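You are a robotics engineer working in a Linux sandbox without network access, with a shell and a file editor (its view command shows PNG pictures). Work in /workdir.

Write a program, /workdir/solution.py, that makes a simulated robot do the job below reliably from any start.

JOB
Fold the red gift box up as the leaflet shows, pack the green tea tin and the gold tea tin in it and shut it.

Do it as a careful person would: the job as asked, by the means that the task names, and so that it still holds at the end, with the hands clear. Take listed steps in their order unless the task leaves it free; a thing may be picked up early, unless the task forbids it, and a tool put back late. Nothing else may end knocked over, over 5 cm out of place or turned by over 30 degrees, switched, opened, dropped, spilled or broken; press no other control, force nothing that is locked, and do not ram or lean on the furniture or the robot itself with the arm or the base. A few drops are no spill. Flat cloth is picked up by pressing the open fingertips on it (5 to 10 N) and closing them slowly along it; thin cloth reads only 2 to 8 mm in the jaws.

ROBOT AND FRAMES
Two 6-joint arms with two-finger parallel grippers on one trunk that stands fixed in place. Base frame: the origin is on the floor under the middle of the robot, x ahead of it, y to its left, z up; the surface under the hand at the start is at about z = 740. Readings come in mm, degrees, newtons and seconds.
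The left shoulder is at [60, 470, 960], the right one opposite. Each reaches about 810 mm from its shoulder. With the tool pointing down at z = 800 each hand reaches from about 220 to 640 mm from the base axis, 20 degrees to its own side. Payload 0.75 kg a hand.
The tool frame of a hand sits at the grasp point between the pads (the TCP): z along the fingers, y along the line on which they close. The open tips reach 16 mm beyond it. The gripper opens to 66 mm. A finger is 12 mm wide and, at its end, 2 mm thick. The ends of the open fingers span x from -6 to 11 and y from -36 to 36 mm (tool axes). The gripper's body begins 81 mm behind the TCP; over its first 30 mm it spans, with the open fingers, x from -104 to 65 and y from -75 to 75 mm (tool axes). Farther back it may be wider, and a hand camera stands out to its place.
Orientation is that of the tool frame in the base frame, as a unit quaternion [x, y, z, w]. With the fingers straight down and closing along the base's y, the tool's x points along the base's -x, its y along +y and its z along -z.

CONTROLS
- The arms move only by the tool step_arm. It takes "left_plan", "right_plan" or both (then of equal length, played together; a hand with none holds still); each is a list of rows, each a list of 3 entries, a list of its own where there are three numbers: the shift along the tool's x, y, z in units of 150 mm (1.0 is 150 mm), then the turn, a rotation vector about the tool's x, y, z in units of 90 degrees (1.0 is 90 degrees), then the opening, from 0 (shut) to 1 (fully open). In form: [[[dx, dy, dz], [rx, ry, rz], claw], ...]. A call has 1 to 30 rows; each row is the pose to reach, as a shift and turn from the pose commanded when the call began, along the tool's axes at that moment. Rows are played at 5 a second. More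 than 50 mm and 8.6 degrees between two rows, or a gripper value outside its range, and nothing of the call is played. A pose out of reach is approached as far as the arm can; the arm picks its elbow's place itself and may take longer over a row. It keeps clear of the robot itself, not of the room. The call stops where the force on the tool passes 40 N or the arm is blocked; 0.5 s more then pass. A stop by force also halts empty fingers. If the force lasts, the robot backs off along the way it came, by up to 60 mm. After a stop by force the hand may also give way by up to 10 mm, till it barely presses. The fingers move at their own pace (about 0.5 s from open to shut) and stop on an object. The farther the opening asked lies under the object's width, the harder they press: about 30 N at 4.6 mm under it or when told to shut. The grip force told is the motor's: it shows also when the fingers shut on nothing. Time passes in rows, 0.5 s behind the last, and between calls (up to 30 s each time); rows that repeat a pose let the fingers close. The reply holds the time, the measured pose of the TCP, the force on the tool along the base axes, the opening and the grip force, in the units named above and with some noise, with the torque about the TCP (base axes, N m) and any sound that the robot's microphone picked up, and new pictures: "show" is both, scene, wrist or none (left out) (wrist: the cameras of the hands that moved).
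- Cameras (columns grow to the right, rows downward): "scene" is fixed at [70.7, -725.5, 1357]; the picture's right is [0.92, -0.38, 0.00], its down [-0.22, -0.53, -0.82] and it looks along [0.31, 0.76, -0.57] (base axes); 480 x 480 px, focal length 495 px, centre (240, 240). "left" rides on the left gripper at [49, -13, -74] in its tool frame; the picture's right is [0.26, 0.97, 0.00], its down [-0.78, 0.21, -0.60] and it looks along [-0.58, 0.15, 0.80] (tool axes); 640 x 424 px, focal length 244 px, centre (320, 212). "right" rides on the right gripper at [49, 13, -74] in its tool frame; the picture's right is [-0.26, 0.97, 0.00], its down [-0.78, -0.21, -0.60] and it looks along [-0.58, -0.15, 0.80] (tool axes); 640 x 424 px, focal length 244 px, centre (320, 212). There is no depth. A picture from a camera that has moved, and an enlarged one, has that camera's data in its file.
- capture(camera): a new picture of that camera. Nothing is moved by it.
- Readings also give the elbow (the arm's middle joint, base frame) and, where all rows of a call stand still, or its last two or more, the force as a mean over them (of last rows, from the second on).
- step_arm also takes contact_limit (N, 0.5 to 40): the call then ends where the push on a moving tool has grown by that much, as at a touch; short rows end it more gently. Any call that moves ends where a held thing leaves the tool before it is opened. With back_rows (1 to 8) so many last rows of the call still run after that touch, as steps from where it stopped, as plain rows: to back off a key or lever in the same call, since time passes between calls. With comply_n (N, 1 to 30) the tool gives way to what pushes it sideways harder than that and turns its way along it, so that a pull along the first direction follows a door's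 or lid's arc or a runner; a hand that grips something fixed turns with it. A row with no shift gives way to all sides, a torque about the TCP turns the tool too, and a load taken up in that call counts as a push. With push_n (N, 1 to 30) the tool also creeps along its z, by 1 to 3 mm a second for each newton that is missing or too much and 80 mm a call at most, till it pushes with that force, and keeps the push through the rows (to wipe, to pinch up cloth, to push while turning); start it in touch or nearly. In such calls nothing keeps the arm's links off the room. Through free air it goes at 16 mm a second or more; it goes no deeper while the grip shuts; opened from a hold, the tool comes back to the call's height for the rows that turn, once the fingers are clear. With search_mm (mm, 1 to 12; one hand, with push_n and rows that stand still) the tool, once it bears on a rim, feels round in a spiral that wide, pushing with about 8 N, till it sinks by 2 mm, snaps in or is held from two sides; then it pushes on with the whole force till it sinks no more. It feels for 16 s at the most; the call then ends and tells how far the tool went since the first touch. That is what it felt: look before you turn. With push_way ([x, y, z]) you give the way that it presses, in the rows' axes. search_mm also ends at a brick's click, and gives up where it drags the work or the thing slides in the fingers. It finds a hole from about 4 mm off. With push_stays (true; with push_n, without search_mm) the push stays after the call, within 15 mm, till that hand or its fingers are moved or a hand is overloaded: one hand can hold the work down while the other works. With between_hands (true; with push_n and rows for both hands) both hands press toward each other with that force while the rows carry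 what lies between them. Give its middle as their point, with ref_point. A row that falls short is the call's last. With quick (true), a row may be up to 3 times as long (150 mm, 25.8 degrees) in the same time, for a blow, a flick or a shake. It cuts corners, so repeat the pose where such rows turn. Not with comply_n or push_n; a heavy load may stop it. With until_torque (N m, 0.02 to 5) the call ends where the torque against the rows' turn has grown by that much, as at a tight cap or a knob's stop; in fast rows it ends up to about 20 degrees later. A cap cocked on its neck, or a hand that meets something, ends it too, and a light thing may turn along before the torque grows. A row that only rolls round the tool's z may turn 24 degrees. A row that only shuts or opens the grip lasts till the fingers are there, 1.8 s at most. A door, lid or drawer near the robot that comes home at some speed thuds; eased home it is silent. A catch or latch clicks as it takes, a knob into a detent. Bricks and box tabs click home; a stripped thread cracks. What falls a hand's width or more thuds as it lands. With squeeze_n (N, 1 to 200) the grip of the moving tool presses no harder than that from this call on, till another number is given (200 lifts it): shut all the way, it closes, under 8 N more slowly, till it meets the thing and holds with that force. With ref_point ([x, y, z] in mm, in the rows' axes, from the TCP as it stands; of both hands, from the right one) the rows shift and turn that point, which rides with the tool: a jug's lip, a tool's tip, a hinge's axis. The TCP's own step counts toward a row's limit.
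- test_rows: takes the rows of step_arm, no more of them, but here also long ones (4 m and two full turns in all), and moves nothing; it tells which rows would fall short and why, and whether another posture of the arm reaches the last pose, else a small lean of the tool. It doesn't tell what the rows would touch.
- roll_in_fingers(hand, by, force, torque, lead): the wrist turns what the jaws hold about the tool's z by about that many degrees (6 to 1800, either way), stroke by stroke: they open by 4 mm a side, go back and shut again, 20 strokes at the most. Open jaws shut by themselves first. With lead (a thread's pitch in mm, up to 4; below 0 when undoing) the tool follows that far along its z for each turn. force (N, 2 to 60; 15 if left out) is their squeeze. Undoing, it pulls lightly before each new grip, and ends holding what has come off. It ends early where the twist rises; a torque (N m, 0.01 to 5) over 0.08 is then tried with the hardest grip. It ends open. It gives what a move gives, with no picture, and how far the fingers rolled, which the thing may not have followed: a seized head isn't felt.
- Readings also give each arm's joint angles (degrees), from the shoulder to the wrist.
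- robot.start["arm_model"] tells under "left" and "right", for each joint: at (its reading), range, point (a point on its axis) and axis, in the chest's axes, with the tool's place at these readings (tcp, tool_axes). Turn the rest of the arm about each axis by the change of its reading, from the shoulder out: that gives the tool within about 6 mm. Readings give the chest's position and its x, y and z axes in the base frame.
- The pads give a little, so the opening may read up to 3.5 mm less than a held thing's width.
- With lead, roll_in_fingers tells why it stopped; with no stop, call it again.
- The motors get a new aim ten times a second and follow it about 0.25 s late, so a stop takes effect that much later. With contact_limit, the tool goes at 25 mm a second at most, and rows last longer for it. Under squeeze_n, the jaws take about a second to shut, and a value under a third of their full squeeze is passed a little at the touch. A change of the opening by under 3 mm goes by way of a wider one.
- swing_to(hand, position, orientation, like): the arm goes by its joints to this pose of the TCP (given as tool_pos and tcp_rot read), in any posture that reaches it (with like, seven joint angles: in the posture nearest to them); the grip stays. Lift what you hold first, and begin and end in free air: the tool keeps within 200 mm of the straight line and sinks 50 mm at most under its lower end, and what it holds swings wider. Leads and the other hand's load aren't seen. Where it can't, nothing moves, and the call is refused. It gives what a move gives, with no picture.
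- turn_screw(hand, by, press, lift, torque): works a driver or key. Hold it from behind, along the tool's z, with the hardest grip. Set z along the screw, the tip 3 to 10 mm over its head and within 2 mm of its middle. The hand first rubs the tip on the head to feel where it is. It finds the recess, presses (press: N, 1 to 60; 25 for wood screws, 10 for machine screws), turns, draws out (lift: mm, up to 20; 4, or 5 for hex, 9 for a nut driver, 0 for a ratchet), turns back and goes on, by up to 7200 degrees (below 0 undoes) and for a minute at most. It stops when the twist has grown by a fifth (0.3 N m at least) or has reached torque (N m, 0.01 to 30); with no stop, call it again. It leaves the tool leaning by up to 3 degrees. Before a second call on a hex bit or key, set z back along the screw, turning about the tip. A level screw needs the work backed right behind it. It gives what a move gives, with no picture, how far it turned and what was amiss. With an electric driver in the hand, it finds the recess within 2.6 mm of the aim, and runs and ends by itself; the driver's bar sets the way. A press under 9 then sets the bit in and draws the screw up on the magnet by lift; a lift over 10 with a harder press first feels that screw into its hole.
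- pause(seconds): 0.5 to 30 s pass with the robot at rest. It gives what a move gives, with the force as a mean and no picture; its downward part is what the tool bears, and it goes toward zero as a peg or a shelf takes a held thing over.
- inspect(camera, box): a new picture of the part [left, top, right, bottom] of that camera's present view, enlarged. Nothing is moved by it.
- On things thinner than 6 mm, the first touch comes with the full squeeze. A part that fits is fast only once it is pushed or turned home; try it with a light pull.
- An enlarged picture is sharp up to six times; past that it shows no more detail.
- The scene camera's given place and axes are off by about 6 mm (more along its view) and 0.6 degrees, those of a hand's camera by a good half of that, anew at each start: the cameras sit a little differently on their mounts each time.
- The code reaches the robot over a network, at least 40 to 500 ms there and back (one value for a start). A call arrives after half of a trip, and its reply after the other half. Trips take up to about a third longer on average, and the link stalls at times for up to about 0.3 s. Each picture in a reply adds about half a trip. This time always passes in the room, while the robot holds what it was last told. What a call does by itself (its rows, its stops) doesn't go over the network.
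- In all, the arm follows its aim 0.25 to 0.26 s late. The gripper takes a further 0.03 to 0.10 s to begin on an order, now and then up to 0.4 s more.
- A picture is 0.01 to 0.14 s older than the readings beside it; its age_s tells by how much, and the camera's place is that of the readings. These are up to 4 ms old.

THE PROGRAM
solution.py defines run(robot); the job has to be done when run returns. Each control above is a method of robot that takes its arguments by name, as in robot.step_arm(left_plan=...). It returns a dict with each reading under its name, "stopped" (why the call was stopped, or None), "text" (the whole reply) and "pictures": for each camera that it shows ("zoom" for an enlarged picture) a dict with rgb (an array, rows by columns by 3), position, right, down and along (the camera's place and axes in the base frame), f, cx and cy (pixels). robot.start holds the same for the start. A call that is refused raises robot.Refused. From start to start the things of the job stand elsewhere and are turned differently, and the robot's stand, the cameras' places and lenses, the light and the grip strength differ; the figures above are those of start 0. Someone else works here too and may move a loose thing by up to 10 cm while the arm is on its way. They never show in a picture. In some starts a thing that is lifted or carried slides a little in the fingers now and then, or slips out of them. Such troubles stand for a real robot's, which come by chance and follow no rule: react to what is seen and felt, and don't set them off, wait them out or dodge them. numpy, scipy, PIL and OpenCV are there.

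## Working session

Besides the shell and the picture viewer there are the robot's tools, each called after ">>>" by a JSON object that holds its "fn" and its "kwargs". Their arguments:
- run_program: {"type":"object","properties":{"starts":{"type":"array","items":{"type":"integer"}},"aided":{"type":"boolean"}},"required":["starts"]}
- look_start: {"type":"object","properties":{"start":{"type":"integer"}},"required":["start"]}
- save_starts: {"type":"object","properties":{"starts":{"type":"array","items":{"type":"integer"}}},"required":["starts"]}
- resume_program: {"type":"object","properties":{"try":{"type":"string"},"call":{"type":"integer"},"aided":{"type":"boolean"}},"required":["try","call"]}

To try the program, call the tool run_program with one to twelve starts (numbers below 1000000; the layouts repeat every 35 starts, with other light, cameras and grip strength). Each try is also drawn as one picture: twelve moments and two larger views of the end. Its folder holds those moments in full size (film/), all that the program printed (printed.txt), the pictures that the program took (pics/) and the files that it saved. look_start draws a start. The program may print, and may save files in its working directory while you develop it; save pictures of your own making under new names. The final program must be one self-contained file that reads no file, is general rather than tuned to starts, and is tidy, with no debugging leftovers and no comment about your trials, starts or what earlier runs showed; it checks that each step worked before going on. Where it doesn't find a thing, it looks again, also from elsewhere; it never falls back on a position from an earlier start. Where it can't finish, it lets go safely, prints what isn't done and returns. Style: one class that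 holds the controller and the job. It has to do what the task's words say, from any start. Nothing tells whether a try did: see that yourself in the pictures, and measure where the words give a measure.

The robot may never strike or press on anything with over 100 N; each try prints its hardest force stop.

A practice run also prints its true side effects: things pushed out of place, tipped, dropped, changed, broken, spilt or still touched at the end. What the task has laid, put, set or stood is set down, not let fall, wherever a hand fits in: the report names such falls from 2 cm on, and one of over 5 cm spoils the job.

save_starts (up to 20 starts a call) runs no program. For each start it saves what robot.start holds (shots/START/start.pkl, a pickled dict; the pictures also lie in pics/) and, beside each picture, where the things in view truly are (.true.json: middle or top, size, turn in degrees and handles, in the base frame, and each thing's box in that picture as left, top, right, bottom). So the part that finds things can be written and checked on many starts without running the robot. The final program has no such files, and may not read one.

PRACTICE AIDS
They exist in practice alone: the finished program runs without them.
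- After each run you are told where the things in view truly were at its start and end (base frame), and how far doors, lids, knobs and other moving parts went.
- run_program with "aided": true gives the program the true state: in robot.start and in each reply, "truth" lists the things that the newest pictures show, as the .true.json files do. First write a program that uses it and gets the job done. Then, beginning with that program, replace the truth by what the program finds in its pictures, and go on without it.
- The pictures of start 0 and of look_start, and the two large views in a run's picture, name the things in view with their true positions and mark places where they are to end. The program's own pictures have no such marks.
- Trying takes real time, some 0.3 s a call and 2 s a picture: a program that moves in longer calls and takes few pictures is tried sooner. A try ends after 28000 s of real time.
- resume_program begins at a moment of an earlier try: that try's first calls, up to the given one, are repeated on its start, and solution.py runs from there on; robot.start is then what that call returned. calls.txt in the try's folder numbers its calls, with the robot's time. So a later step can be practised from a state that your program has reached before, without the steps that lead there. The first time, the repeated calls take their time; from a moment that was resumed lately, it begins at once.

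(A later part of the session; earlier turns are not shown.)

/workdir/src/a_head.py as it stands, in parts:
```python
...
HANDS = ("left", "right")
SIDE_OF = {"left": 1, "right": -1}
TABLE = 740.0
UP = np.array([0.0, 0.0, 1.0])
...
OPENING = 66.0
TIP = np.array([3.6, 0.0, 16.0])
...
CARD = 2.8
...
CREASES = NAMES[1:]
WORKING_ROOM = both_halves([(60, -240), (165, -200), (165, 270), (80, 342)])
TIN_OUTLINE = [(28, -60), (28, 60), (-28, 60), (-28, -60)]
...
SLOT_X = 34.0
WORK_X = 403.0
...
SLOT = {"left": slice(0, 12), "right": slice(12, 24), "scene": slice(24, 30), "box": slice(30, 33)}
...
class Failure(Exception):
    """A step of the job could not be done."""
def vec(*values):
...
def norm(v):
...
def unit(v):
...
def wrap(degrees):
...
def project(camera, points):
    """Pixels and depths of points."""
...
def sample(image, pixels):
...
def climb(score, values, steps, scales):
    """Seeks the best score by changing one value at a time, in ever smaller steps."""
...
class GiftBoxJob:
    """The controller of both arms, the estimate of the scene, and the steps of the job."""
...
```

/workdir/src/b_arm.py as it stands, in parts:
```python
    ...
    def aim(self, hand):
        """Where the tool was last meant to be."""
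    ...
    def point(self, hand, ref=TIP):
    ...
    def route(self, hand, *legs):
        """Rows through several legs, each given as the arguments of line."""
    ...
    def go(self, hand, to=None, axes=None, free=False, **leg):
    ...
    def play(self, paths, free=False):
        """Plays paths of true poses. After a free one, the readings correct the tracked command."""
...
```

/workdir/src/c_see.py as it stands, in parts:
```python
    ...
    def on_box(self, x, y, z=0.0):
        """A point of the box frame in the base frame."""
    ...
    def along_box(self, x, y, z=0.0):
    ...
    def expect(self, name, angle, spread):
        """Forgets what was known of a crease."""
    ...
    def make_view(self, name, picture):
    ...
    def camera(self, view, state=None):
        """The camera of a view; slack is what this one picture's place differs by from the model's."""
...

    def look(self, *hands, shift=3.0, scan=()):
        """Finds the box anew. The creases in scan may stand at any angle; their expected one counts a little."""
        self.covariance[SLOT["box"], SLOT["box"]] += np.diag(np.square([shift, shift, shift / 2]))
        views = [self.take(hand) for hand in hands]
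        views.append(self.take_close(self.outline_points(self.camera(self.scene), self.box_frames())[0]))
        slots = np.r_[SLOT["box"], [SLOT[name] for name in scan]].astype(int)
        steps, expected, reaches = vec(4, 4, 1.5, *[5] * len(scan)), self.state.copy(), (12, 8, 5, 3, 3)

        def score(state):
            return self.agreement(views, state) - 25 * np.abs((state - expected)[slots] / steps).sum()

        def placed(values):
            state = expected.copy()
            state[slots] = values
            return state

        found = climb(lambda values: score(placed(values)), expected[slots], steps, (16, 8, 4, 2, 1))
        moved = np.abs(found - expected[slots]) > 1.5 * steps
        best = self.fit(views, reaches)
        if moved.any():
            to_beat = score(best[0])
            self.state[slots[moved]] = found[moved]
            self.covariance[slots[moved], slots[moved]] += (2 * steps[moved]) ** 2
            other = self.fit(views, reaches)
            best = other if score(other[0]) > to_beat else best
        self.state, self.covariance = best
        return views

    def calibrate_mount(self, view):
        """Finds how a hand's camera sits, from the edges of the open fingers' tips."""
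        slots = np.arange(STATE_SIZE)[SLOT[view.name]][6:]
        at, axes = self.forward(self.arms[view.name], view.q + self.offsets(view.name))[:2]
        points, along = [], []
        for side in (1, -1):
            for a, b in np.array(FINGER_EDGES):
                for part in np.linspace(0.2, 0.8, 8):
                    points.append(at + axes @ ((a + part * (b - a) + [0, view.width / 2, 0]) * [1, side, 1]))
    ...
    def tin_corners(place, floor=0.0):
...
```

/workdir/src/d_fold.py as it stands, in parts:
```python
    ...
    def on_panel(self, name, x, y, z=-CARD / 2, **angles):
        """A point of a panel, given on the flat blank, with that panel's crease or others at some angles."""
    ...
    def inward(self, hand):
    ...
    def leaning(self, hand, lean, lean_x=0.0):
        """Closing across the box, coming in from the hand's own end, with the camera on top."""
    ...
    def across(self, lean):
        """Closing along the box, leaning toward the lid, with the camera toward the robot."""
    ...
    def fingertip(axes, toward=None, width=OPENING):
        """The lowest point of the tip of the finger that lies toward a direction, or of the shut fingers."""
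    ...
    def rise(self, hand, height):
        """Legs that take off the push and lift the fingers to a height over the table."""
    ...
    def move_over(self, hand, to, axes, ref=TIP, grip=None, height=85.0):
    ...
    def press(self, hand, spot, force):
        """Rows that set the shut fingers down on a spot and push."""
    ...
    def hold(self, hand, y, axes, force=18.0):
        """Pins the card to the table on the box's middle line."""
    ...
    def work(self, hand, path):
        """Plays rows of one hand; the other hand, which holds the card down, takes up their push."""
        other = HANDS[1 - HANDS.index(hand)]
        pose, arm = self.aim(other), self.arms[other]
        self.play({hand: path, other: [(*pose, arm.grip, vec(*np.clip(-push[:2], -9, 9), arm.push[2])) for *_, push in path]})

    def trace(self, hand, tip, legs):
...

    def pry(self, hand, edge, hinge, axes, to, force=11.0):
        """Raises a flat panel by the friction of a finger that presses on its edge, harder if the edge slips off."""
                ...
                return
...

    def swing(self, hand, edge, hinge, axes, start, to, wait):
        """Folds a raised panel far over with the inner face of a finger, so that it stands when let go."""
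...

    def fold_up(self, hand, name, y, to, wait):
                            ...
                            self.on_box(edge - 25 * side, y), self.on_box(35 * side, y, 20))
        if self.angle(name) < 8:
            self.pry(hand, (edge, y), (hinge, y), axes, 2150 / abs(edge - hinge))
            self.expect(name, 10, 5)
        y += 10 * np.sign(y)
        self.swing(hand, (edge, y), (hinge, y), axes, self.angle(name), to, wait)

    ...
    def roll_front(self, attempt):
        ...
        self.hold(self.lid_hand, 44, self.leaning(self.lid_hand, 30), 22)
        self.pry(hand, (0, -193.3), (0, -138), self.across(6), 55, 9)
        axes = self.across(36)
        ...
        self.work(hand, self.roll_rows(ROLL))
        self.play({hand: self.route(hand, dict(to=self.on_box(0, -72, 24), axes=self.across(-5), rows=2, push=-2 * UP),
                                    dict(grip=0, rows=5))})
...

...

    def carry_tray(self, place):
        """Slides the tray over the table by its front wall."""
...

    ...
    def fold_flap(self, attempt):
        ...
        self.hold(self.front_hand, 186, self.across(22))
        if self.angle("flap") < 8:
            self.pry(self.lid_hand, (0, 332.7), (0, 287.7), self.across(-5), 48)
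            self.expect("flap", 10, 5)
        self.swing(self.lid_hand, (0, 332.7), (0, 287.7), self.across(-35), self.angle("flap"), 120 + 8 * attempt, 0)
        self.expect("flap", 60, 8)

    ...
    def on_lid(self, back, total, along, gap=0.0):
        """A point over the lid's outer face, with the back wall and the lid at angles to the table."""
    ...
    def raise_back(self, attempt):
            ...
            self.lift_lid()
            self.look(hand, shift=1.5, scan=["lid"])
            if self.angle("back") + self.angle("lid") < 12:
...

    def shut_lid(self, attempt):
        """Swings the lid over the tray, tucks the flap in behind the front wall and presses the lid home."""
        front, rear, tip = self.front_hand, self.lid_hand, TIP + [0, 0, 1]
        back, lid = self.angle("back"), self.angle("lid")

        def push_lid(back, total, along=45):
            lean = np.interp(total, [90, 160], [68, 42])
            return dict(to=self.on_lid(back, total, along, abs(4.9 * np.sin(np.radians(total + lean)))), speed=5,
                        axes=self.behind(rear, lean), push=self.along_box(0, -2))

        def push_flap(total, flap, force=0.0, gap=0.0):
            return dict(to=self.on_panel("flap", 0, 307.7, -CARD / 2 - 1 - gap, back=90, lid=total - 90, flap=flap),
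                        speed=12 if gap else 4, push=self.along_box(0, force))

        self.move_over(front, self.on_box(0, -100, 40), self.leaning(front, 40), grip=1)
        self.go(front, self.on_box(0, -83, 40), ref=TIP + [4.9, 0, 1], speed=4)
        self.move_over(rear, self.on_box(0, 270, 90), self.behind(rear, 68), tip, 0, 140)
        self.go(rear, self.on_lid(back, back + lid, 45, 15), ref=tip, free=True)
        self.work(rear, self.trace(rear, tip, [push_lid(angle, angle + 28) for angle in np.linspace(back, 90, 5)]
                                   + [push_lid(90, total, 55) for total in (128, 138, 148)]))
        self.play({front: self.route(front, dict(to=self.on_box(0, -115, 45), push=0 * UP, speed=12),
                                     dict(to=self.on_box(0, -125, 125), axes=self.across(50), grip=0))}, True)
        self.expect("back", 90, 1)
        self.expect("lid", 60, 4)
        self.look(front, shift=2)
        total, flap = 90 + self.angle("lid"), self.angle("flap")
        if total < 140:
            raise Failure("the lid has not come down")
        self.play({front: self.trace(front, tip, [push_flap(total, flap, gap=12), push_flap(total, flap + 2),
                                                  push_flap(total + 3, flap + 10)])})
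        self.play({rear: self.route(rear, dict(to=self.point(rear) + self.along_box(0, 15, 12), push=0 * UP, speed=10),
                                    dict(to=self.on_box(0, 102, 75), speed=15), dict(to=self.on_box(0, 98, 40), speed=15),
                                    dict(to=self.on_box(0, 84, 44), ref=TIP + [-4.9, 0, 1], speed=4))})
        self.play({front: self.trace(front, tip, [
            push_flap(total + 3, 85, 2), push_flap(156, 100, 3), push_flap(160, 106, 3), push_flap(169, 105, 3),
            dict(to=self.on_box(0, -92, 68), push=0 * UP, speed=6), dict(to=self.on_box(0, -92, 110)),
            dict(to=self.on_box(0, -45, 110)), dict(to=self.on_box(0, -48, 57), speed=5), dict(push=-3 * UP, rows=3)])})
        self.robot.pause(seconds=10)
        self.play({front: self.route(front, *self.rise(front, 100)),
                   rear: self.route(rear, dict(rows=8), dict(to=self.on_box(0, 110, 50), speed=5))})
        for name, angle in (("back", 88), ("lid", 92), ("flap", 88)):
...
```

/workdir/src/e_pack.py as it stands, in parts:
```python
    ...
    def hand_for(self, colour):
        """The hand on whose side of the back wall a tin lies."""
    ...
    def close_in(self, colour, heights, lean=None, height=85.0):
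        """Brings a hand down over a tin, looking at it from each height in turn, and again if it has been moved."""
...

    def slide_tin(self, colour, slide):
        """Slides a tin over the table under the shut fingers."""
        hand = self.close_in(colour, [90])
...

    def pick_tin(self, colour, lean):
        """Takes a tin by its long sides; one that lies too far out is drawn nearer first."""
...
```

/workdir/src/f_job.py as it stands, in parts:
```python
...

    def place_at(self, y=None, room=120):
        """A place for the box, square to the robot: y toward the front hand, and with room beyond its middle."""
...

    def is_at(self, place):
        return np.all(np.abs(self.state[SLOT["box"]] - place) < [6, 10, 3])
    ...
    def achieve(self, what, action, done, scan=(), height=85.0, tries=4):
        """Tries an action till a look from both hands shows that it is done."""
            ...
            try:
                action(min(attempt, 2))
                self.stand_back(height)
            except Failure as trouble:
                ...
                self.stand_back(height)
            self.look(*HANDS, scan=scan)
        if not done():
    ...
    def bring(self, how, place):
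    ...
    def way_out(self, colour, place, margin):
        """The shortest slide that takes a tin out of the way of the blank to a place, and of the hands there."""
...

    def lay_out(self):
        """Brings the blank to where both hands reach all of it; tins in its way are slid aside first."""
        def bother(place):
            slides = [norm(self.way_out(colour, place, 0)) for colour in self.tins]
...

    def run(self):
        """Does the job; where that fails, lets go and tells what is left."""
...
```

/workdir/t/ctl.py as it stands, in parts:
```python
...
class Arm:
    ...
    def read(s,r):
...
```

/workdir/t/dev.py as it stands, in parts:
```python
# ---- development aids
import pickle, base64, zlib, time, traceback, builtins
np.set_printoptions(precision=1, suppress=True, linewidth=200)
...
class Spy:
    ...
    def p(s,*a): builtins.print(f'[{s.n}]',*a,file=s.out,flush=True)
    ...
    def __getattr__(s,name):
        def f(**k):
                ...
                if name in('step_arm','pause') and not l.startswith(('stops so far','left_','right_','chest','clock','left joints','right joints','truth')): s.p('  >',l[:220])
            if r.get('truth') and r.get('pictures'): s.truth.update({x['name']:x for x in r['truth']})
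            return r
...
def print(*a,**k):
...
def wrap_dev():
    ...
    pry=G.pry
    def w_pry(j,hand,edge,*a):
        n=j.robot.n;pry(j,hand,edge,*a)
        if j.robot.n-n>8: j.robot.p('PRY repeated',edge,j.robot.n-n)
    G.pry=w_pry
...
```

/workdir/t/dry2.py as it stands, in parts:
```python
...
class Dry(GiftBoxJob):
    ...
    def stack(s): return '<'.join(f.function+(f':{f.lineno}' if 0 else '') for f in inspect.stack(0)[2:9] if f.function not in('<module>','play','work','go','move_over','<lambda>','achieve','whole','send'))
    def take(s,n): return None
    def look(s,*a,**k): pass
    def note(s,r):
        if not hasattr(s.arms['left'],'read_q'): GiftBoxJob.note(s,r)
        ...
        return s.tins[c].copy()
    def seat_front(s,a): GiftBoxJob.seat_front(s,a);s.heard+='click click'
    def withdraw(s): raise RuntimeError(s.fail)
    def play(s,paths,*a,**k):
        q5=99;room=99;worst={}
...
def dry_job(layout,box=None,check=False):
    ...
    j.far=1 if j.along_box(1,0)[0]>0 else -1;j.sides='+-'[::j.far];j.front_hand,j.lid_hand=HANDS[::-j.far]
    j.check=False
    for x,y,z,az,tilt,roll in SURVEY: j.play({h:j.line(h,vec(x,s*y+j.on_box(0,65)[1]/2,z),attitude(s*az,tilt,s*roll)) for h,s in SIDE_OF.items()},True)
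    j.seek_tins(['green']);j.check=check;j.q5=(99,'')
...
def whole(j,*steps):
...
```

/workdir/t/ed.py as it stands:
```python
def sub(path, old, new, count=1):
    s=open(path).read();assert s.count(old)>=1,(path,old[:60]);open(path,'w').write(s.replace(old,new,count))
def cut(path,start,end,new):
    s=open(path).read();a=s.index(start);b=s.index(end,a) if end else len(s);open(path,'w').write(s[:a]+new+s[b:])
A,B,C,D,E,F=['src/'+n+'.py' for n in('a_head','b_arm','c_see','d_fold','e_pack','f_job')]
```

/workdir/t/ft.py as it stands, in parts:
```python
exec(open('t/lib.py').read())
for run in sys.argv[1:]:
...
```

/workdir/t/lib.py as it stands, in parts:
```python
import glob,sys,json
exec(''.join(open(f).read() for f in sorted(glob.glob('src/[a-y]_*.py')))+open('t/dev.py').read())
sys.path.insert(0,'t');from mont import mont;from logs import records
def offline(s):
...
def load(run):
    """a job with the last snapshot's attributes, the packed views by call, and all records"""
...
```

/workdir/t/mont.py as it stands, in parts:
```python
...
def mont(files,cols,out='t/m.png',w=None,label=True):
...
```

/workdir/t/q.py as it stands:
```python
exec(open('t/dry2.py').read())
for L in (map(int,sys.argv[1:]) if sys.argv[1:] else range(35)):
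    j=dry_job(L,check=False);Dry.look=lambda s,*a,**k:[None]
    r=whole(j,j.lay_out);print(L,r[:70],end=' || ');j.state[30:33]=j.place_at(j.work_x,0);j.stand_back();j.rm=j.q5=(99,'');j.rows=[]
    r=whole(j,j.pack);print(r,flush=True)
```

```bash
cd /workdir && grep -h -A1 "SNAP pack the green tin #0" -B3 runs/05[59]*/out.txt | grep " T " | sed 's/.*inner=[0-9]* //' | cut -c1-50; python3 - <<'EOF'
exec(open('t/ed.py').read())
# pry with a look after it
cut(D,'    def pry(','    def swing(','''    def pry(self, hand, creases, edge, hinge, axes, to, force=11.0):
        """Raises a flat panel by the friction of a finger that presses on its edge, harder if the edge slips off."""
        out = self.along_box(*unit(np.subtract(edge, hinge)))
        tip, radius = self.fingertip(axes, out), norm(np.subtract(edge, hinge))

        def raised(height):
            self.move_over(hand, self.on_box(*edge, 25) + 6 * out, axes, tip, 1, height)
            for name in creases:
                self.expect(name, 4, 6)
            self.look(hand, shift=1.5, scan=creases[-1:])
            return self.on_panel(creases[-1], *edge)[2] > TABLE + 4.5

        for push in (force, force + 2, force + 3):
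            if raised(85 if push == force else 45):
                return
            spot, pivot = self.on_box(*edge), self.on_box(*hinge)
            legs = [dict(to=spot + 4 * out + 8 * UP, speed=12), dict(to=spot + 4 * out, speed=4, push=-3 * UP),
                    dict(to=spot, push=-push * out - 3 * UP, rows=5), dict(push=-push * out, rows=2)]
            for angle in np.radians(np.linspace(4, to, 9)):
                radial = out * np.cos(angle) + UP * np.sin(angle)
                legs.append(dict(to=pivot + radius * radial, speed=4, push=2 * UP - push * radial))
            legs.append(dict(to=spot + 9 * out + radius * radial * UP, speed=10, push=0 * UP))
            self.work(hand, self.trace(hand, tip, legs))
        if not raised(45):
            raise Failure("the card's edge slips off the finger")

''')
sub(D,'''            self.pry(hand, (edge, y), (hinge, y), axes, 2150 / abs(edge - hinge))
            self.expect(name, 10, 5)
''','''            self.pry(hand, [name], (edge, y), (hinge, y), axes, 2150 / abs(edge - hinge))
''')
sub(D,'''            self.pry(self.lid_hand, (0, 332.7), (0, 287.7), self.across(-5), 48)
            self.expect("flap", 10, 5)
''','''            self.pry(self.lid_hand, ["flap"], (0, 332.7), (0, 287.7), self.across(-5), 52)
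''')
sub(D,'self.pry(hand, (0, -193.3), (0, -138), self.across(6), 55, 9)','self.pry(hand, ["top", "inner"], (0, -193.3), (0, -138), self.across(6), 55, 10)')
# kneading
cut(D,'        self.play({hand: self.route(hand, dict(to=self.on_box(0, -72, 24)','    def carry_tray(','''        self.go(hand, self.on_box(0, -72, 24), self.across(-5), rows=2, push=-2 * UP)
        self.knead_front(0, -5)
        for side in self.sides:
            self.expect("front ear" + side, 90, 0.5)

    def clicked(self):
        return self.heard.count("click") >= 2

    def knead_front(self, x, lean):
        """Pinches the rolled wall and rocks it, which lifts its tabs off the floor and sets them into their slots."""
        hand = self.front_hand
        self.go(hand, grip=0, rows=5)
        for _ in range(3):
            if not self.clicked():
                self.play({hand: self.route(hand, dict(to=self.on_box(x, -76, 24), axes=self.across(12), rows=5),
                                            dict(axes=self.across(lean), rows=5))})
        self.go(hand, grip=0.5, push=0 * UP, rows=3)
        for name, angle in (("front", 90), ("top", 80), ("inner", 99)):
            self.expect(name, angle, 3)

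    def seat_front(self, attempt):
        """Presses on the rolled wall till its tabs click into the floor; where they miss, kneads it first."""
        hand, x = self.front_hand, (0, 0, 35)[attempt]
        if attempt:
            self.hold(self.lid_hand, 44, self.leaning(self.lid_hand, 30))
            self.move_over(hand, self.on_box(x, -76, 24), self.across(10), grip=0.6)
            self.knead_front(x, -9)
        self.move_over(hand, self.on_box(x, -77.5, 68), self.across(0), grip=0)
        self.play({hand: self.press(hand, self.on_box(x, -77.5, 56), 14 + 2 * attempt)})
        self.robot.pause(seconds=0.5)

''')
cut(D,'    def shut_lid(',None,'''    def shut_lid(self, attempt):
        """Swings the lid over the tray and tucks the flap in behind the front wall.

        The rear hand's upper finger leads the lid; its lower one ends behind the back wall and bears the tucking.
        """
        front, rear, tip = self.front_hand, self.lid_hand, TIP + [0, 0, 1]
        back, lid = self.angle("back"), self.angle("lid")
        upper = self.fingertip(self.across(-60), self.along_box(0, -1), 52)

        def push_lid(back, total, along):
            return dict(to=self.on_lid(back, total, along), speed=5,
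                        axes=self.across(np.interp(total, [90, 148], [-60, -42])))

        def push_flap(total, flap, force=0.0, gap=0.0):
            return dict(to=self.on_panel("flap", 0, 307.7, -CARD / 2 - 1 - gap, back=90, lid=total - 90, flap=flap),
                        speed=12 if gap else 4, push=self.along_box(0, force))

        self.move_over(front, self.on_box(0, -100, 40), self.leaning(front, 40), grip=1)
        self.go(front, self.on_box(0, -83, 40), ref=TIP + [4.9, 0, 1], speed=4)
        self.move_over(rear, self.on_box(0, 270, 90), self.across(-60), upper, 52 / OPENING, 140)
        self.go(rear, self.on_lid(back, back + lid, 38) + self.along_box(0, 18), ref=upper, free=True)
        self.work(rear, self.trace(rear, upper, [push_lid(at, at + max(lid, 28), 38) for at in np.linspace(back, 90, 5)]
                                   + [push_lid(90, total, 42) for total in (135, 142, 148)]))
        self.play({front: self.route(front, dict(to=self.on_box(0, -115, 45), push=0 * UP, speed=12),
                                     dict(to=self.on_box(0, -125, 125), axes=self.across(50), grip=0))}, True)
        self.expect("back", 90, 1)
        self.expect("lid", 58, 4)
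        self.look(front, shift=2)
        total, flap = 90 + self.angle("lid"), self.angle("flap")
        if total < 138:
            raise Failure("the lid has not come down")
        self.play({front: self.trace(front, tip, [
            push_flap(total, flap, gap=12), push_flap(total, flap + 2), push_flap(total + 3, 85, 2),
            push_flap(156, 100, 3), push_flap(160, 106, 3), push_flap(169, 105, 3),
            dict(to=self.on_box(0, -92, 68), push=0 * UP, speed=6)])})
        self.press_lid(0)
        self.go(rear, self.point(rear) + self.along_box(0, 25, 15), speed=5)

    def press_lid(self, attempt):
        """Presses the lid home and gives its creases time to set."""
        hand = self.front_hand
        self.move_over(hand, self.on_box(0, -48, 100), self.across(50), grip=0, height=110)
        self.play({hand: self.press(hand, self.on_box(0, -48, 52), 5 + 3 * attempt)})
        self.robot.pause(seconds=10)
        self.play({hand: self.route(hand, *self.rise(hand, 100))})
        for name, angle in (("back", 88), ("lid", 92), ("flap", 88)):
            self.expect(name, angle, 4)
''')
sub(D,'''        self.play({hand: path, other: [(*pose, arm.grip, vec(*np.clip(-push[:2], -9, 9), arm.push[2])) for *_, push in path]})''',
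'''        bearing = [(*pose, arm.grip, vec(*np.clip(-push[:2], -9, 9), arm.push[2])) for *_, push in path]
        self.play({hand: path, other: bearing})''')
# look
sub(C,'''    def look(self, *hands, shift=3.0, scan=()):
        """Finds the box anew. The creases in scan may stand at any angle; their expected one counts a little."""''',
'''    def look(self, *hands, shift=3.0, scan=(), earlier=None):
        """Finds the box anew. The creases in scan may stand far from what is expected, or as in an earlier state."""''')
sub(C,'''        found = climb(lambda values: score(placed(values)), expected[slots], steps, (16, 8, 4, 2, 1))
''','''        def rating(values):
            possible = all(-60 < angle < STOPS.get(name, 125) for name, angle in zip(scan, values[3:]))
            return score(placed(values)) if possible else -np.inf

        guesses = [expected[slots]] + [earlier[slots] for _ in scan[:1] if earlier is not None]
        found = max((climb(rating, guess, steps, (16, 8, 4, 2, 1)) for guess in guesses), key=rating)
''')
sub(A,'WORKING_ROOM =','STOPS = {"back": 93, "lid": 97}\nWORKING_ROOM =')
sub(F,'''            try:
                action(min(attempt, 2))''','''            earlier = self.state.copy()
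            try:
                action(min(attempt, 2))''')
sub(F,'self.look(*HANDS, scan=scan)','self.look(*HANDS, scan=scan, earlier=earlier)')
cut(F,'    def place_at(','    def is_at(','''    def place_at(self, y, room=120):
        """A place for the box, square to the robot: y toward the front hand, and with room beyond its middle."""
        yaw = self.state[SLOT["box"]][2]
        return vec(min(WORK_X, self.table_end - room), y * SIDE_OF[self.front_hand],
                   yaw + wrap(90 - 90 * self.far - yaw))

''')
cut(F,'        def bother(place):','    def run(self)','''        def bother(y):
            slides = [norm(self.way_out(colour, self.place_at(y, 155), 0)) for colour in self.tins]
            return sum(slide + 100 for slide in slides if slide)

        self.work_y = min((30, 40, 20, 10, 0), key=bother)
        place = self.place_at(self.work_y, 155)
        for colour in self.tins:
            self.achieve(f"clear the {colour} tin away",
                         lambda attempt: self.slide_tin(colour, self.way_out(colour, place, 12)),
                         lambda: not self.way_out(colour, place, 0).any())
        self.bring(self.drag_blank, place)

    def fold_tray(self):
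        for side, room in zip(self.sides, (155, 120)):
            self.achieve("fold a side up", partial(self.fold_side, side), lambda: self.angle("side" + side) > 80,
                         [part + side for part in ("side", "front ear", "back ear")],
                         partial(self.bring, self.drag_blank, self.place_at(self.work_y, room)))
        square = partial(self.bring, self.drag_blank, self.place_at(self.work_y))
        for end in ("front", "back"):
            ears = [f"{end} ear{side}" for side in self.sides]
            self.achieve(f"fold the {end} ears in", partial(self.fold_ears, end),
                         lambda: min(map(self.angle, ears)) > 80, ears + ["side+", "side-"], square)
        self.achieve("stand the sides upright", self.right_sides,
                     lambda: min(self.angle("side+"), self.angle("side-")) > 89, ["side+", "side-"], square)
        self.achieve("roll the front wall", self.roll_front, lambda: self.angle("front") > 82,
                     ["front", "top", "inner"], square)
        self.achieve("click the inner wall home", self.seat_front, self.clicked)

    def fold_lid(self):
        for side, room in zip(self.sides, (142, 120)):
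            square = partial(self.bring, self.carry_tray, self.place_at(135, room))
            self.achieve("fold a wing up", partial(self.fold_wing, side), lambda: self.angle("wing" + side) > 93,
                         ["wing" + side], square)
        self.achieve("fold the flap up", self.fold_flap, lambda: self.angle("flap") > 48, ["flap"], square)
        self.achieve("raise the back wall", self.raise_back, lambda: self.angle("back") > 32, ["back", "lid"], square)

    def pack(self):
        slot = SLOT_X * self.far * self.inward(self.hand_for("green"))
        for colour, x in (("green", slot), ("gold", -slot)) * 2:
            self.achieve(f"pack the {colour} tin", partial(self.pack_tin, colour, x), partial(self.packed, colour),
                         first=partial(self.bring, self.carry_tray, self.place_at(0)), height=240)

    def shut(self):
        def down_to(total):
            return self.angle("back") > 78 and self.angle("back") + self.angle("lid") > total

        self.achieve("shut the lid", self.shut_lid, partial(down_to, 162), ["back", "lid", "flap"],
                     partial(self.bring, self.carry_tray, self.place_at(0)))
        self.achieve("press the lid home", self.press_lid, partial(down_to, 177), ["back", "lid"])

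''')
EOF
grep -n "def achieve" -A 20 src/f_job.py
```

```text
back=40 lid=25 w+=98 w-=99 flap=60 | err [-0.2 -3.
back=38 lid=25 w+=98 w-=99 flap=60 | err [ 0.4 -3.
back=40 lid=24 w+=98 w-=99 flap=62 | err [ 2.7 -1.
back=39 lid=24 w+=98 w-=99 flap=62 | err [ 1.7 -1.
back=39 lid=26 w+=100 w-=99 flap=62 | err [ 6.5 -0
back=38 lid=25 w+=100 w-=99 flap=62 | err [6.4 0.1
back=40 lid=26 w+=100 w-=103 flap=66 | err [ 5.1  
lid=26 w+=100 w-=103 flap=66 | err [ 4.7  3.9 -0.3
back=40 lid=25 w+=99 w-=103 flap=60 | err [3.5 6.1
back=39 lid=25 w+=99 w-=103 flap=60 | err [4.8 5.5
back=40 lid=25 w+=99 w-=103 flap=64 | err [-1.7  3
lid=25 w+=99 w-=103 flap=64 | err [-1.3  3.5 -0.3]
lid=26 w+=103 w-=99 flap=58 | err [-6.3  0.4 -0.2]
back=39 lid=25 w+=103 w-=99 flap=58 | err [-7.4  2
72:    def achieve(self, what, action, done, scan=(), height=85.0, tries=4):
73-        """Tries an action till a look from both hands shows that it is done."""
74-        for attempt in range(tries):
75-            if done():
76-                return
77-            earlier = self.state.copy()
78-            try:
79-                action(min(attempt, 2))
80-                self.stand_back(height)
81-            except Failure as trouble:
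82-                print(f"Could not {what} at this try: {trouble}.")
83-                self.withdraw()
84-                self.stand_back(height)
85-            self.look(*HANDS, scan=scan, earlier=earlier)
86-        if not done():
87-            raise Failure(f"could not {what}")
88-
89-    def bring(self, how, place):
90-        self.achieve("move the box", lambda attempt: how(place), partial(self.is_at, place))
91-
92-    def way_out(self, colour, place, margin):
```

```bash
cd /workdir && python3 - <<'EOF'
exec(open('t/ed.py').read())
cut(F,'    def achieve(','            earlier =','''    def achieve(self, what, action, done, scan=(), first=None, height=85.0):
        """Tries an action, each time after what has to come first, till a look from both hands shows it done."""
        for attempt in range(4):
            if done():
                return
            if first:
                first()
''')
sub(F,'''        self.achieve("roll the front wall", self.roll_front, lambda: self.angle("front") > 82,
                     ["front", "top", "inner"], square)
''','''        square()
        self.achieve("roll the front wall", self.roll_front, lambda: self.angle("front") > 82,
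                     ["front", "top", "inner"])
''')
sub(F,'''            self.achieve(f"clear the {colour} tin away",
                         lambda attempt: self.slide_tin(colour, self.way_out(colour, place, 12)),
''','''            self.achieve(f"clear the {colour} tin away", lambda attempt: self.clear_tin(colour, place),
''')
sub(F,'''    def lay_out(self):''','''    def clear_tin(self, colour, place):
        """Takes a tin in the fingers and slides it out of the blank's way."""
        hand = self.pick_tin(colour, 12)
        slide, (at, axes) = self.way_out(colour, place, 12), self.aim(hand)
        self.go(hand, at + axes @ TIP + [*slide, 1], speed=10)
        self.go(hand, grip=1, rows=4)
        self.tins[colour][:2] += slide
        self.close_in(colour, [90])

    def lay_out(self):''')
sub(E,'def slide_tin(self, colour, slide):\n        """Slides a tin over the table under the shut fingers."""','def draw_tin(self, colour, slide):\n        """Draws a tin over the table under the shut fingers."""')
sub(E,'self.slide_tin(','self.draw_tin(')
sub(C,'    def calibrate_mount(','''    def glance(self, hand, scan=()):
        """A look in the middle of a step, which cannot go on if the box has been moved."""
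        before = self.state[SLOT["box"]].copy()
        self.look(hand, shift=1.5, scan=scan)
        if np.any(np.abs(self.state[SLOT["box"]] - before) > [15, 15, 6]):
            raise Failure("the box is not where it was")

    def calibrate_mount(''')
cut(D,'        def raised(height):','            spot, pivot = self.on_box(*edge)','''        def raised():
            return self.on_panel(creases[-1], *edge)[2] > TABLE + 4.5

        def hover(height):
            self.move_over(hand, self.on_box(*edge, 25) + 6 * out, axes, tip, 1, height)
            for name in creases:
                self.expect(name, self.angle(name), 6)
            self.glance(hand, creases[-1:])

        if not raised():
            hover(85)
        for push in (force, force + 2, force + 3):
            if raised():
                return
''')
sub(D,'''            self.work(hand, self.trace(hand, tip, legs))
        if not raised(45):''','''            self.work(hand, self.trace(hand, tip, legs))
            self.state[SLOT[creases[-1]]] = 6
            hover(45)
        if not raised():''')
sub(D,'''        if self.angle(name) < 8:
            self.pry(hand, [name],''','''        self.pry(hand, [name],''')
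sub(D,'''        if self.angle("flap") < 8:
            self.pry(self.lid_hand''','''        self.pry(self.lid_hand''')
sub(D,'self.look(hand, shift=1.5, scan=["lid"])','self.glance(hand, ["lid"])')
sub(D,'self.look(front, shift=2)','self.glance(front)')
sub('t/dev.py',"if j.robot.n-n>8: j.robot.p('PRY repeated',edge,j.robot.n-n)","if j.robot.n-n>14: j.robot.p('PRY repeated',edge,j.robot.n-n)")
sub('t/dev.py',"def w_pry(j,hand,edge,*a):\n        n=j.robot.n;pry(j,hand,edge,*a)","def w_pry(j,hand,cr,edge,*a):\n        n=j.robot.n;pry(j,hand,cr,edge,*a)")
sub('t/dev.py',"            if r.get('truth') and r.get('pictures')","""            if name=='step_arm':
                for h in HANDS:
                    F=norm(r.get(h+'_contact_force',[0,0,0]))
                    if F>29: s.p('  FORCE',h,round(F),sys._getframe(1).f_back.f_back.f_code.co_name,sys._getframe(4).f_code.co_name)
            if r.get('truth') and r.get('pictures')""")
sub('t/dev.py',"import pickle,","import sys, pickle,")
s=open('t/dry2.py').read()
s=s.replace("    def look(s,*a,**k): pass\n","""    def look(s,*a,**k): return [None]
    def glance(s,hand,scan=()):
        if list(scan)==['lid']: return
        for n in scan:
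            if s.angle(n)==6: s.state[SLOT[n]]=12
""").replace("    def seat_front(s,a): GiftBoxJob.seat_front(s,a);s.heard+='click click'","    def seat_front(s,a):\n        GiftBoxJob.seat_front(s,a)\n        if a==2: s.heard+='click click'").replace("    j.check=False\n","    j.check=False;j.table_end=524 if layout==32 else 578\n")
open('t/dry2.py','w').write(s)
open('t/q.py','w').write('''exec(open('t/dry2.py').read())
for L in (map(int,sys.argv[1:]) if sys.argv[1:] else range(35)):
    j=dry_job(L,check=False);t0={c:v.copy() for c,v in j.tins.items()}
    r=whole(j,j.lay_out);print(L,'y',j.work_y,[(c,(j.tins[c]-t0[c])[:2].round().tolist()) for c in t0 if norm(j.tins[c]-t0[c])>1],r[:60],end=' || ');j.rm=j.q5=(99,'');j.rows=[]
    if r.startswith('ok'): r=whole(j,*([j.fold_tray,j.fold_lid] if L in(0,7,32) else [lambda:j.bring(j.drag_blank,j.place_at(0))]),j.pack,*[j.shut]*(L in(0,7,32)))
    print(r[:90],flush=True)
''')
EOF
sed -n '/def pry/,/def swing/p' src/d_fold.py; (python3 t/q.py $(seq 0 17) > /tmp/a.txt 2>&1 & python3 t/q.py $(seq 18 34) > /tmp/b.txt 2>&1; wait); cat /tmp/a.txt /tmp/b.txt | cut -c1-230
```

```text
    def pry(self, hand, creases, edge, hinge, axes, to, force=11.0):
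        """Raises a flat panel by the friction of a finger that presses on its edge, harder if the edge slips off."""
        out = self.along_box(*unit(np.subtract(edge, hinge)))
        tip, radius = self.fingertip(axes, out), norm(np.subtract(edge, hinge))

        def raised():
            return self.on_panel(creases[-1], *edge)[2] > TABLE + 4.5

        def hover(height):
            self.move_over(hand, self.on_box(*edge, 25) + 6 * out, axes, tip, 1, height)
            for name in creases:
                self.expect(name, self.angle(name), 6)
            self.glance(hand, creases[-1:])

        if not raised():
            hover(85)
        for push in (force, force + 2, force + 3):
            if raised():
                return
            spot, pivot = self.on_box(*edge), self.on_box(*hinge)
            legs = [dict(to=spot + 4 * out + 8 * UP, speed=12), dict(to=spot + 4 * out, speed=4, push=-3 * UP),
                    dict(to=spot, push=-push * out - 3 * UP, rows=5), dict(push=-push * out, rows=2)]
            for angle in np.radians(np.linspace(4, to, 9)):
                radial = out * np.cos(angle) + UP * np.sin(angle)
                legs.append(dict(to=pivot + radius * radial, speed=4, push=2 * UP - push * radial))
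            legs.append(dict(to=spot + 9 * out + radius * radial * UP, speed=10, push=0 * UP))
            self.work(hand, self.trace(hand, tip, legs))
            self.state[SLOT[creases[-1]]] = 6
            hover(45)
        if not raised():
            raise Failure("the card's edge slips off the finger")

    def swing(self, hand, edge, hinge, axes, start, to, wait):
0 y 30 [('gold', [0.0, -70.0])] ok room 11 hold<drag_blank<bring<lay_out | q5 32 clear_tin<l || ok room 8 fold_ear<fold_ears<fold_tray | q5 18 swing<fold_up<fold_side<fold_tray | 707s
1 y 40 [('gold', [0.0, -120.0])] ok room 23 dry_job | q5 23 clear_tin<lay_out | 72s || ok room 10 stand_back<pack_tin<pack | q5 10 pick_tin<pack_tin<pack | 134s
2 y 40 [('gold', [0.0, -60.0])] ok room 16 dry_job | q5 18 clear_tin<lay_out | 73s || ok room 11 stand_back<pack_tin<pack | q5 7 pick_tin<pack_tin<pack | 133s
3 y 10 [('green', [0.0, 30.0])] ok room 24 dry_job | q5 31 hold<drag_blank<bring<lay_out | 7 || ok room 10 stand_back<pack_tin<pack | q5 22 pick_tin<pack_tin<pack | 133s
4 y 30 [] ok room 23 dry_job | q5 34 drag_blank<bring<lay_out | 41s || ok room 10 stand_back<pack_tin<pack | q5 18 pick_tin<pack_tin<pack | 133s
5 y 30 [] ok room 20 dry_job | q5 34 drag_blank<bring<lay_out | 42s || ok room 10 stand_back<pack_tin<pack | q5 19 pick_tin<pack_tin<pack | 132s
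6 y 40 [('gold', [0.0, -40.0])] ok room 10 hold<drag_blank<bring<lay_out | q5 21 clear_tin<l || ok room 11 lower_tin<pack_tin<pack | q5 20 pick_tin<pack_tin<pack | 132s
7 y 20 [] ok room 20 dry_job | q5 32 hold<drag_blank<bring<lay_out | 4 || ok room 10 fold_ear<fold_ears<fold_tray | q5 18 swing<fold_up<fold_side<fold_tray | 709s
8 y 40 [('gold', [0.0, -60.0])] ok room 18 hold<drag_blank<bring<lay_out | q5 34 drag_blank< || ok room 10 stand_back<pack_tin<pack | q5 20 draw_tin<pick_tin<pack_tin<pack | 150s
9 y 0 [('gold', [0.0, -30.0])] ok room 19 dry_job | q5 29 clear_tin<lay_out | 71s || ok room 10 stand_back<pack_tin<pack | q5 27 pick_tin<pack_tin<pack | 103s
10 y 30 [] ok room 16 dry_job | q5 26 hold<drag_blank<bring<lay_out | 4 || ok room 11 stand_back<pack_tin<pack | q5 32 hold<drag_blank<bring | 134s
11 y 20 [] ok room 21 hold<drag_blank<bring<lay_out | q5 25 hold<drag_b || ok room 11 stand_back<pack_tin<pack | q5 26 pick_tin<pack_tin<pack | 134s
12 y 30 [] ok room 19 hold<drag_blank<bring<lay_out | q5 34 drag_blank< || ok room 10 stand_back<pack_tin<pack | q5 18 draw_tin<pick_tin<pack_tin<pack | 151s
13 y 30 [] ok room 9 hold<drag_blank<bring<lay_out | q5 34 drag_blank<b || ok room 10 stand_back<pack_tin<pack | q5 13 draw_tin<pick_tin<pack_tin<pack | 152s
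14 y 30 [] ok room 23 dry_job | q5 29 hold<drag_blank<bring<lay_out | 4 || ok room 10 stand_back<pack_tin<pack | q5 14 pick_tin<pack_tin<pack | 135s
15 y 40 [('gold', [0.0, -130.0])] ok room 7 dry_job | q5 27 clear_tin<lay_out | 75s || ok room 11 stand_back<pack_tin<pack | q5 13 pick_tin<pack_tin<pack | 135s
16 y 40 [('gold', [0.0, -40.0])] ok room 8 hold<drag_blank<bring<lay_out | q5 27 clear_tin<la || ok room 11 stand_back<pack_tin<pack | q5 27 pick_tin<pack_tin<pack | 134s
17 y 30 [] ok room 22 hold<drag_blank<bring<lay_out | q5 35 drag_blank< || ok room 10 stand_back<pack_tin<pack | q5 14 pick_tin<pack_tin<pack | 134s
18 y 30 [] ok room 23 dry_job | q5 33 hold<drag_blank<bring<lay_out | 4 || ok room 11 stand_back<pack_tin<pack | q5 25 pick_tin<pack_tin<pack | 132s
19 y 40 [('gold', [0.0, -60.0])] ok room 13 hold<drag_blank<bring<lay_out | q5 29 clear_tin<l || ok room 10 stand_back<pack_tin<pack | q5 29 pick_tin<pack_tin<pack | 133s
20 y 40 [('gold', [-41.0, -80.0])] ok room 16 hold<drag_blank<bring<lay_out | q5 26 draw_tin<pi || ok room 10 stand_back<pack_tin<pack | q5 32 hold<drag_blank<bring | 135s
21 y 40 [('gold', [0.0, -110.0])] ok room 15 hold<drag_blank<bring<lay_out | q5 24 clear_tin<l || ok room 11 stand_back<pack_tin<pack | q5 25 pick_tin<pack_tin<pack | 136s
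22 y 40 [('gold', [0.0, -40.0])] ok room 23 dry_job | q5 23 clear_tin<lay_out | 70s || ok room 11 stand_back<pack_tin<pack | q5 4 pick_tin<pack_tin<pack | 133s
23 y 40 [('gold', [0.0, -50.0])] ok room 21 hold<drag_blank<bring<lay_out | q5 30 hold<drag_b || ok room 11 stand_back<pack_tin<pack | q5 20 pick_tin<pack_tin<pack | 133s
24 y 40 [('gold', [0.0, -50.0])] ok room 9 hold<drag_blank<bring<lay_out | q5 18 clear_tin<la || ok room 10 stand_back<pack_tin<pack | q5 17 pick_tin<pack_tin<pack | 134s
25 y 30 [] ok room 18 hold<drag_blank<bring<lay_out | q5 34 drag_blank< || ok room 10 stand_back<pack_tin<pack | q5 21 draw_tin<pick_tin<pack_tin<pack | 153s
26 y 30 [] ok room 10 hold<drag_blank<bring<lay_out | q5 32 hold<drag_b || ok room 10 stand_back<pack_tin<pack | q5 20 pick_tin<pack_tin<pack | 149s
27 y 30 [] ok room 21 hold<drag_blank<bring<lay_out | q5 34 drag_blank< || ok room 10 lower_tin<pack_tin<pack | q5 14 pick_tin<pack_tin<pack | 134s
28 y 40 [('gold', [0.0, -30.0])] ok room 19 hold<drag_blank<bring<lay_out | q5 34 drag_blank< || ok room 11 stand_back<pack_tin<pack | q5 32 hold<drag_blank<bring | 133s
29 y 30 [] ok room 20 hold<drag_blank<bring<lay_out | q5 34 drag_blank< || ok room 10 stand_back<pack_tin<pack | q5 19 pick_tin<pack_tin<pack | 132s
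30 y 40 [('gold', [0.0, -50.0])] ok room 19 hold<drag_blank<bring<lay_out | q5 27 clear_tin<l || ok room 11 stand_back<pack_tin<pack | q5 27 pick_tin<pack_tin<pack | 134s
31 y 30 [] ok room 19 dry_job | q5 34 drag_blank<bring<lay_out | 42s || ok room 11 stand_back<pack_tin<pack | q5 16 draw_tin<pick_tin<pack_tin<pack | 152s
32 y 0 [('green', [0.0, 60.0])] ok room 16 dry_job | q5 13 clear_tin<lay_out | 73s || ok room 10 hold<fold_wing<fold_lid | q5 6 pick_tin<pack_tin<pack | 752s
33 y 40 [('gold', [0.0, -50.0])] ok room 24 dry_job | q5 34 drag_blank<bring<lay_out | 72s || ok room 10 stand_back<pack_tin<pack | q5 25 draw_tin<pick_tin<pack_tin<pack | 149s
34 y 40 [('gold', [0.0, -80.0])] ok room 19 hold<drag_blank<bring<lay_out | q5 32 clear_tin<l || ok room 11 stand_back<pack_tin<pack | q5 13 pick_tin<pack_tin<pack | 133s
```

```bash
cd /workdir && cat > t/oth.py <<'EOF'
exec(open('t/dry2.py').read())
names=set()
for L in range(35):
    for f in glob.glob(f'shots/{L}/pics/*.true.json'):
        d=json.load(open(f));d=d if isinstance(d,list) else d.get('things',d)
        for x in d:
            if 'gift' not in x['name']: names.add(x['name'])
print(names)
ims=[]
for L in (1,15,21,0,34,20):
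    j=dry_job(L);whole(j,j.lay_out);im=j.robot.start['pictures']['scene']['rgb'].copy()
    for c,p in j.tins.items():
        cv2.polylines(im,[cv2.convexHull(project(j.camera(j.scene),j.tin_corners(p))[0].astype('i4'))],True,(0,0,255),1)
    print(L,j.tins['gold']);ims.append(im)
mont(ims,3,w=420)
EOF
python3 t/oth.py
```

```text
{'green tea tin', 'gold tea tin', 'purple ticket', 'pink ticket', 'front sign', 'orange ticket', 'dotted back panel', 'green ticket'}
1 [ 410. -389.  138.]
15 [ 426. -389.  144.]
21 [ 395. -391.  150.]
0 [ 461. -397.  148.]
34 [ 421. -392.   40.]
20 [ 523.3 -337.   115. ]
```

View /workdir/t/m.png

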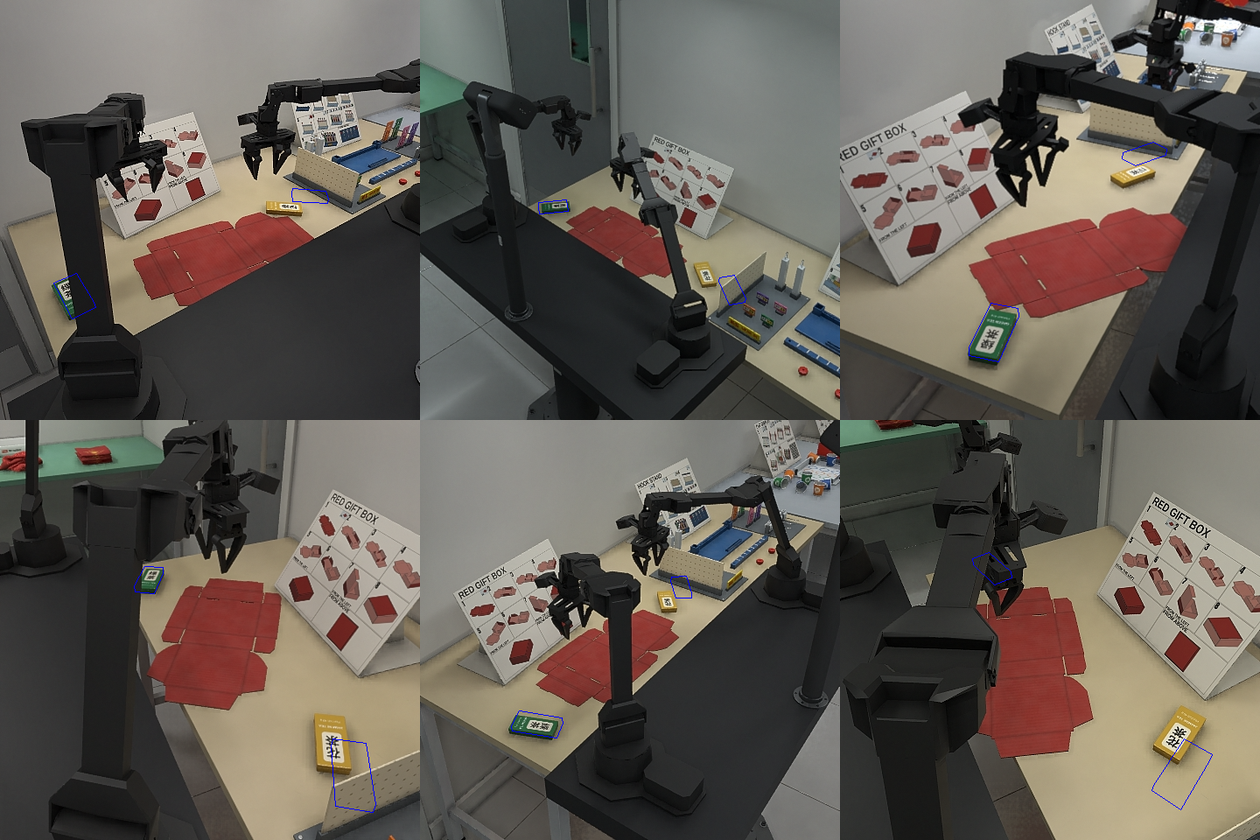

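```bash
cd /workdir && cat > t/oth.py <<'EOF'
import glob,json,pickle
TR=pickle.load(open('t/truth0.pkl','rb'))
for L in range(35):
    T={}
    for f in glob.glob(f'shots/{L}/pics/*.true.json'):
        d=json.load(open(f));d=d if isinstance(d,list) else d.get('things',d)
        for x in d: T[x['name']]=x
    p=T.get('dotted back panel');t=TR[L];g=lambda n:[round(v) for v in t[n]['centre'][:2]]+[round(t[n]['yaw'])]
    print(L,'box',g('red gift box'),'green',g('green tea tin'),'gold',g('gold tea tin'),'panel',p and ([round(v) for v in p['centre']],p['size'],p['yaw']))
EOF
python3 t/oth.py
```

```text
0 box [465, 137, 146] green [336, 382, -30] gold [461, -327, 148] panel None
1 box [364, 83, 171] green [426, 444, -88] gold [410, -269, 138] panel None
2 box [389, 148, 142] green [386, 447, 95] gold [395, -309, -71] panel None
3 box [358, 69, 152] green [439, 320, -32] gold [420, -405, -52] panel None
4 box [423, 35, 180] green [471, 379, 92] gold [509, -359, -59] panel None
5 box [419, -14, 171] green [416, 340, -79] gold [440, -398, -87] panel None
6 box [443, 105, -168] green [554, 363, -64] gold [410, -311, 96] panel None
7 box [382, 0, -5] green [356, 403, 21] gold [442, -328, -161] panel None
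8 box [477, -16, -161] green [624, 340, -129] gold [399, -350, -166] panel None
9 box [441, 14, -6] green [540, 417, -119] gold [394, -279, 65] panel None
10 box [387, -73, 154] green [485, 331, -26] gold [523, -404, 131] panel None
11 box [375, 49, -149] green [372, 327, 148] gold [425, -402, 140] panel None
12 box [450, 48, -175] green [485, 372, -142] gold [613, -256, -20] panel ([470, -520, 812], [262.0, 3.0, 132.0], 0.0)
13 box [455, 92, -167] green [440, 383, 70] gold [649, -273, 160] panel None
14 box [382, 48, -168] green [331, 370, -144] gold [450, -376, 7] panel None
15 box [380, 175, -179] green [327, 466, -126] gold [426, -259, 144] panel None
16 box [498, 116, 179] green [457, 379, 33] gold [465, -325, 124] panel None
17 box [421, 61, -176] green [358, 330, 93] gold [437, -423, -29] panel None
18 box [392, 44, 156] green [445, 325, 108] gold [561, -391, 103] panel None
19 box [472, 107, 163] green [381, 365, 143] gold [414, -329, 49] panel None
20 box [405, 147, 160] green [448, 414, 9] gold [564, -257, 115] panel None
21 box [412, 149, 141] green [434, 421, 11] gold [395, -281, 150] panel None
22 box [401, 52, 143] green [362, 380, 75] gold [417, -313, 83] panel None
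23 box [396, 77, -168] green [413, 347, -76] gold [490, -331, 53] panel None
24 box [512, 201, 178] green [434, 468, 15] gold [358, -303, 85] panel None
25 box [444, 74, -180] green [501, 387, 100] gold [618, -330, -164] panel None
26 box [425, 115, -165] green [341, 361, -159] gold [578, -324, 162] panel None
27 box [472, -23, 14] green [356, 381, 62] gold [441, -339, 176] panel None
28 box [441, 95, 163] green [577, 379, 116] gold [551, -297, 106] panel None
29 box [489, -18, 9] green [520, 373, -108] gold [460, -363, -96] panel None
30 box [463, 29, -171] green [425, 360, 16] gold [427, -331, -119] panel None
31 box [436, 92, 170] green [436, 419, -25] gold [620, -249, -180] panel None
32 box [318, -75, 143] green [326, 264, 48] gold [324, -498, 46] panel None
33 box [400, 60, 150] green [591, 325, 68] gold [491, -334, -14] panel None
34 box [410, 104, 179] green [371, 437, 113] gold [421, -312, 40] panel None
```

```bash
cd /workdir && cat > t/rect.py <<'EOF'
exec(open('t/lib.py').read())
TR=pickle.load(open('t/truth0.pkl','rb'))
ims=[]
for L in map(int,sys.argv[1:]):
    j=offline(L);ys,xs=np.meshgrid(np.arange(-200,-640,-2.),np.arange(680,220,-2.));best=None
    for n in('right','scene'):
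        v=j.make_view(n,j.robot.start['pictures'][n]);P,d=project(j.camera(v),np.stack([xs,ys,0*xs+TABLE],-1));P[d<=0]=-9
        im=np.nan_to_num(sample(v.picture['rgb'].astype('f4'),P)).astype('u1')
        sc=(im.max(2)>70)[60:180,90:170].mean()
        if best is None or sc>best[0]: best=(sc,im,n)
    im=best[1].copy()
    for y in(-350,-400,-450,-500,-550): c=int((-200-y)/2);im[::4,c]=(0,0,255)
    cv2.putText(im,f'{L}{best[2][0]}',(3,18),0,.6,(0,255,255),2);ims.append(im)
mont(ims,7,w=220)
EOF
python3 t/rect.py $(seq 0 34)
```

```text
(no output)
```

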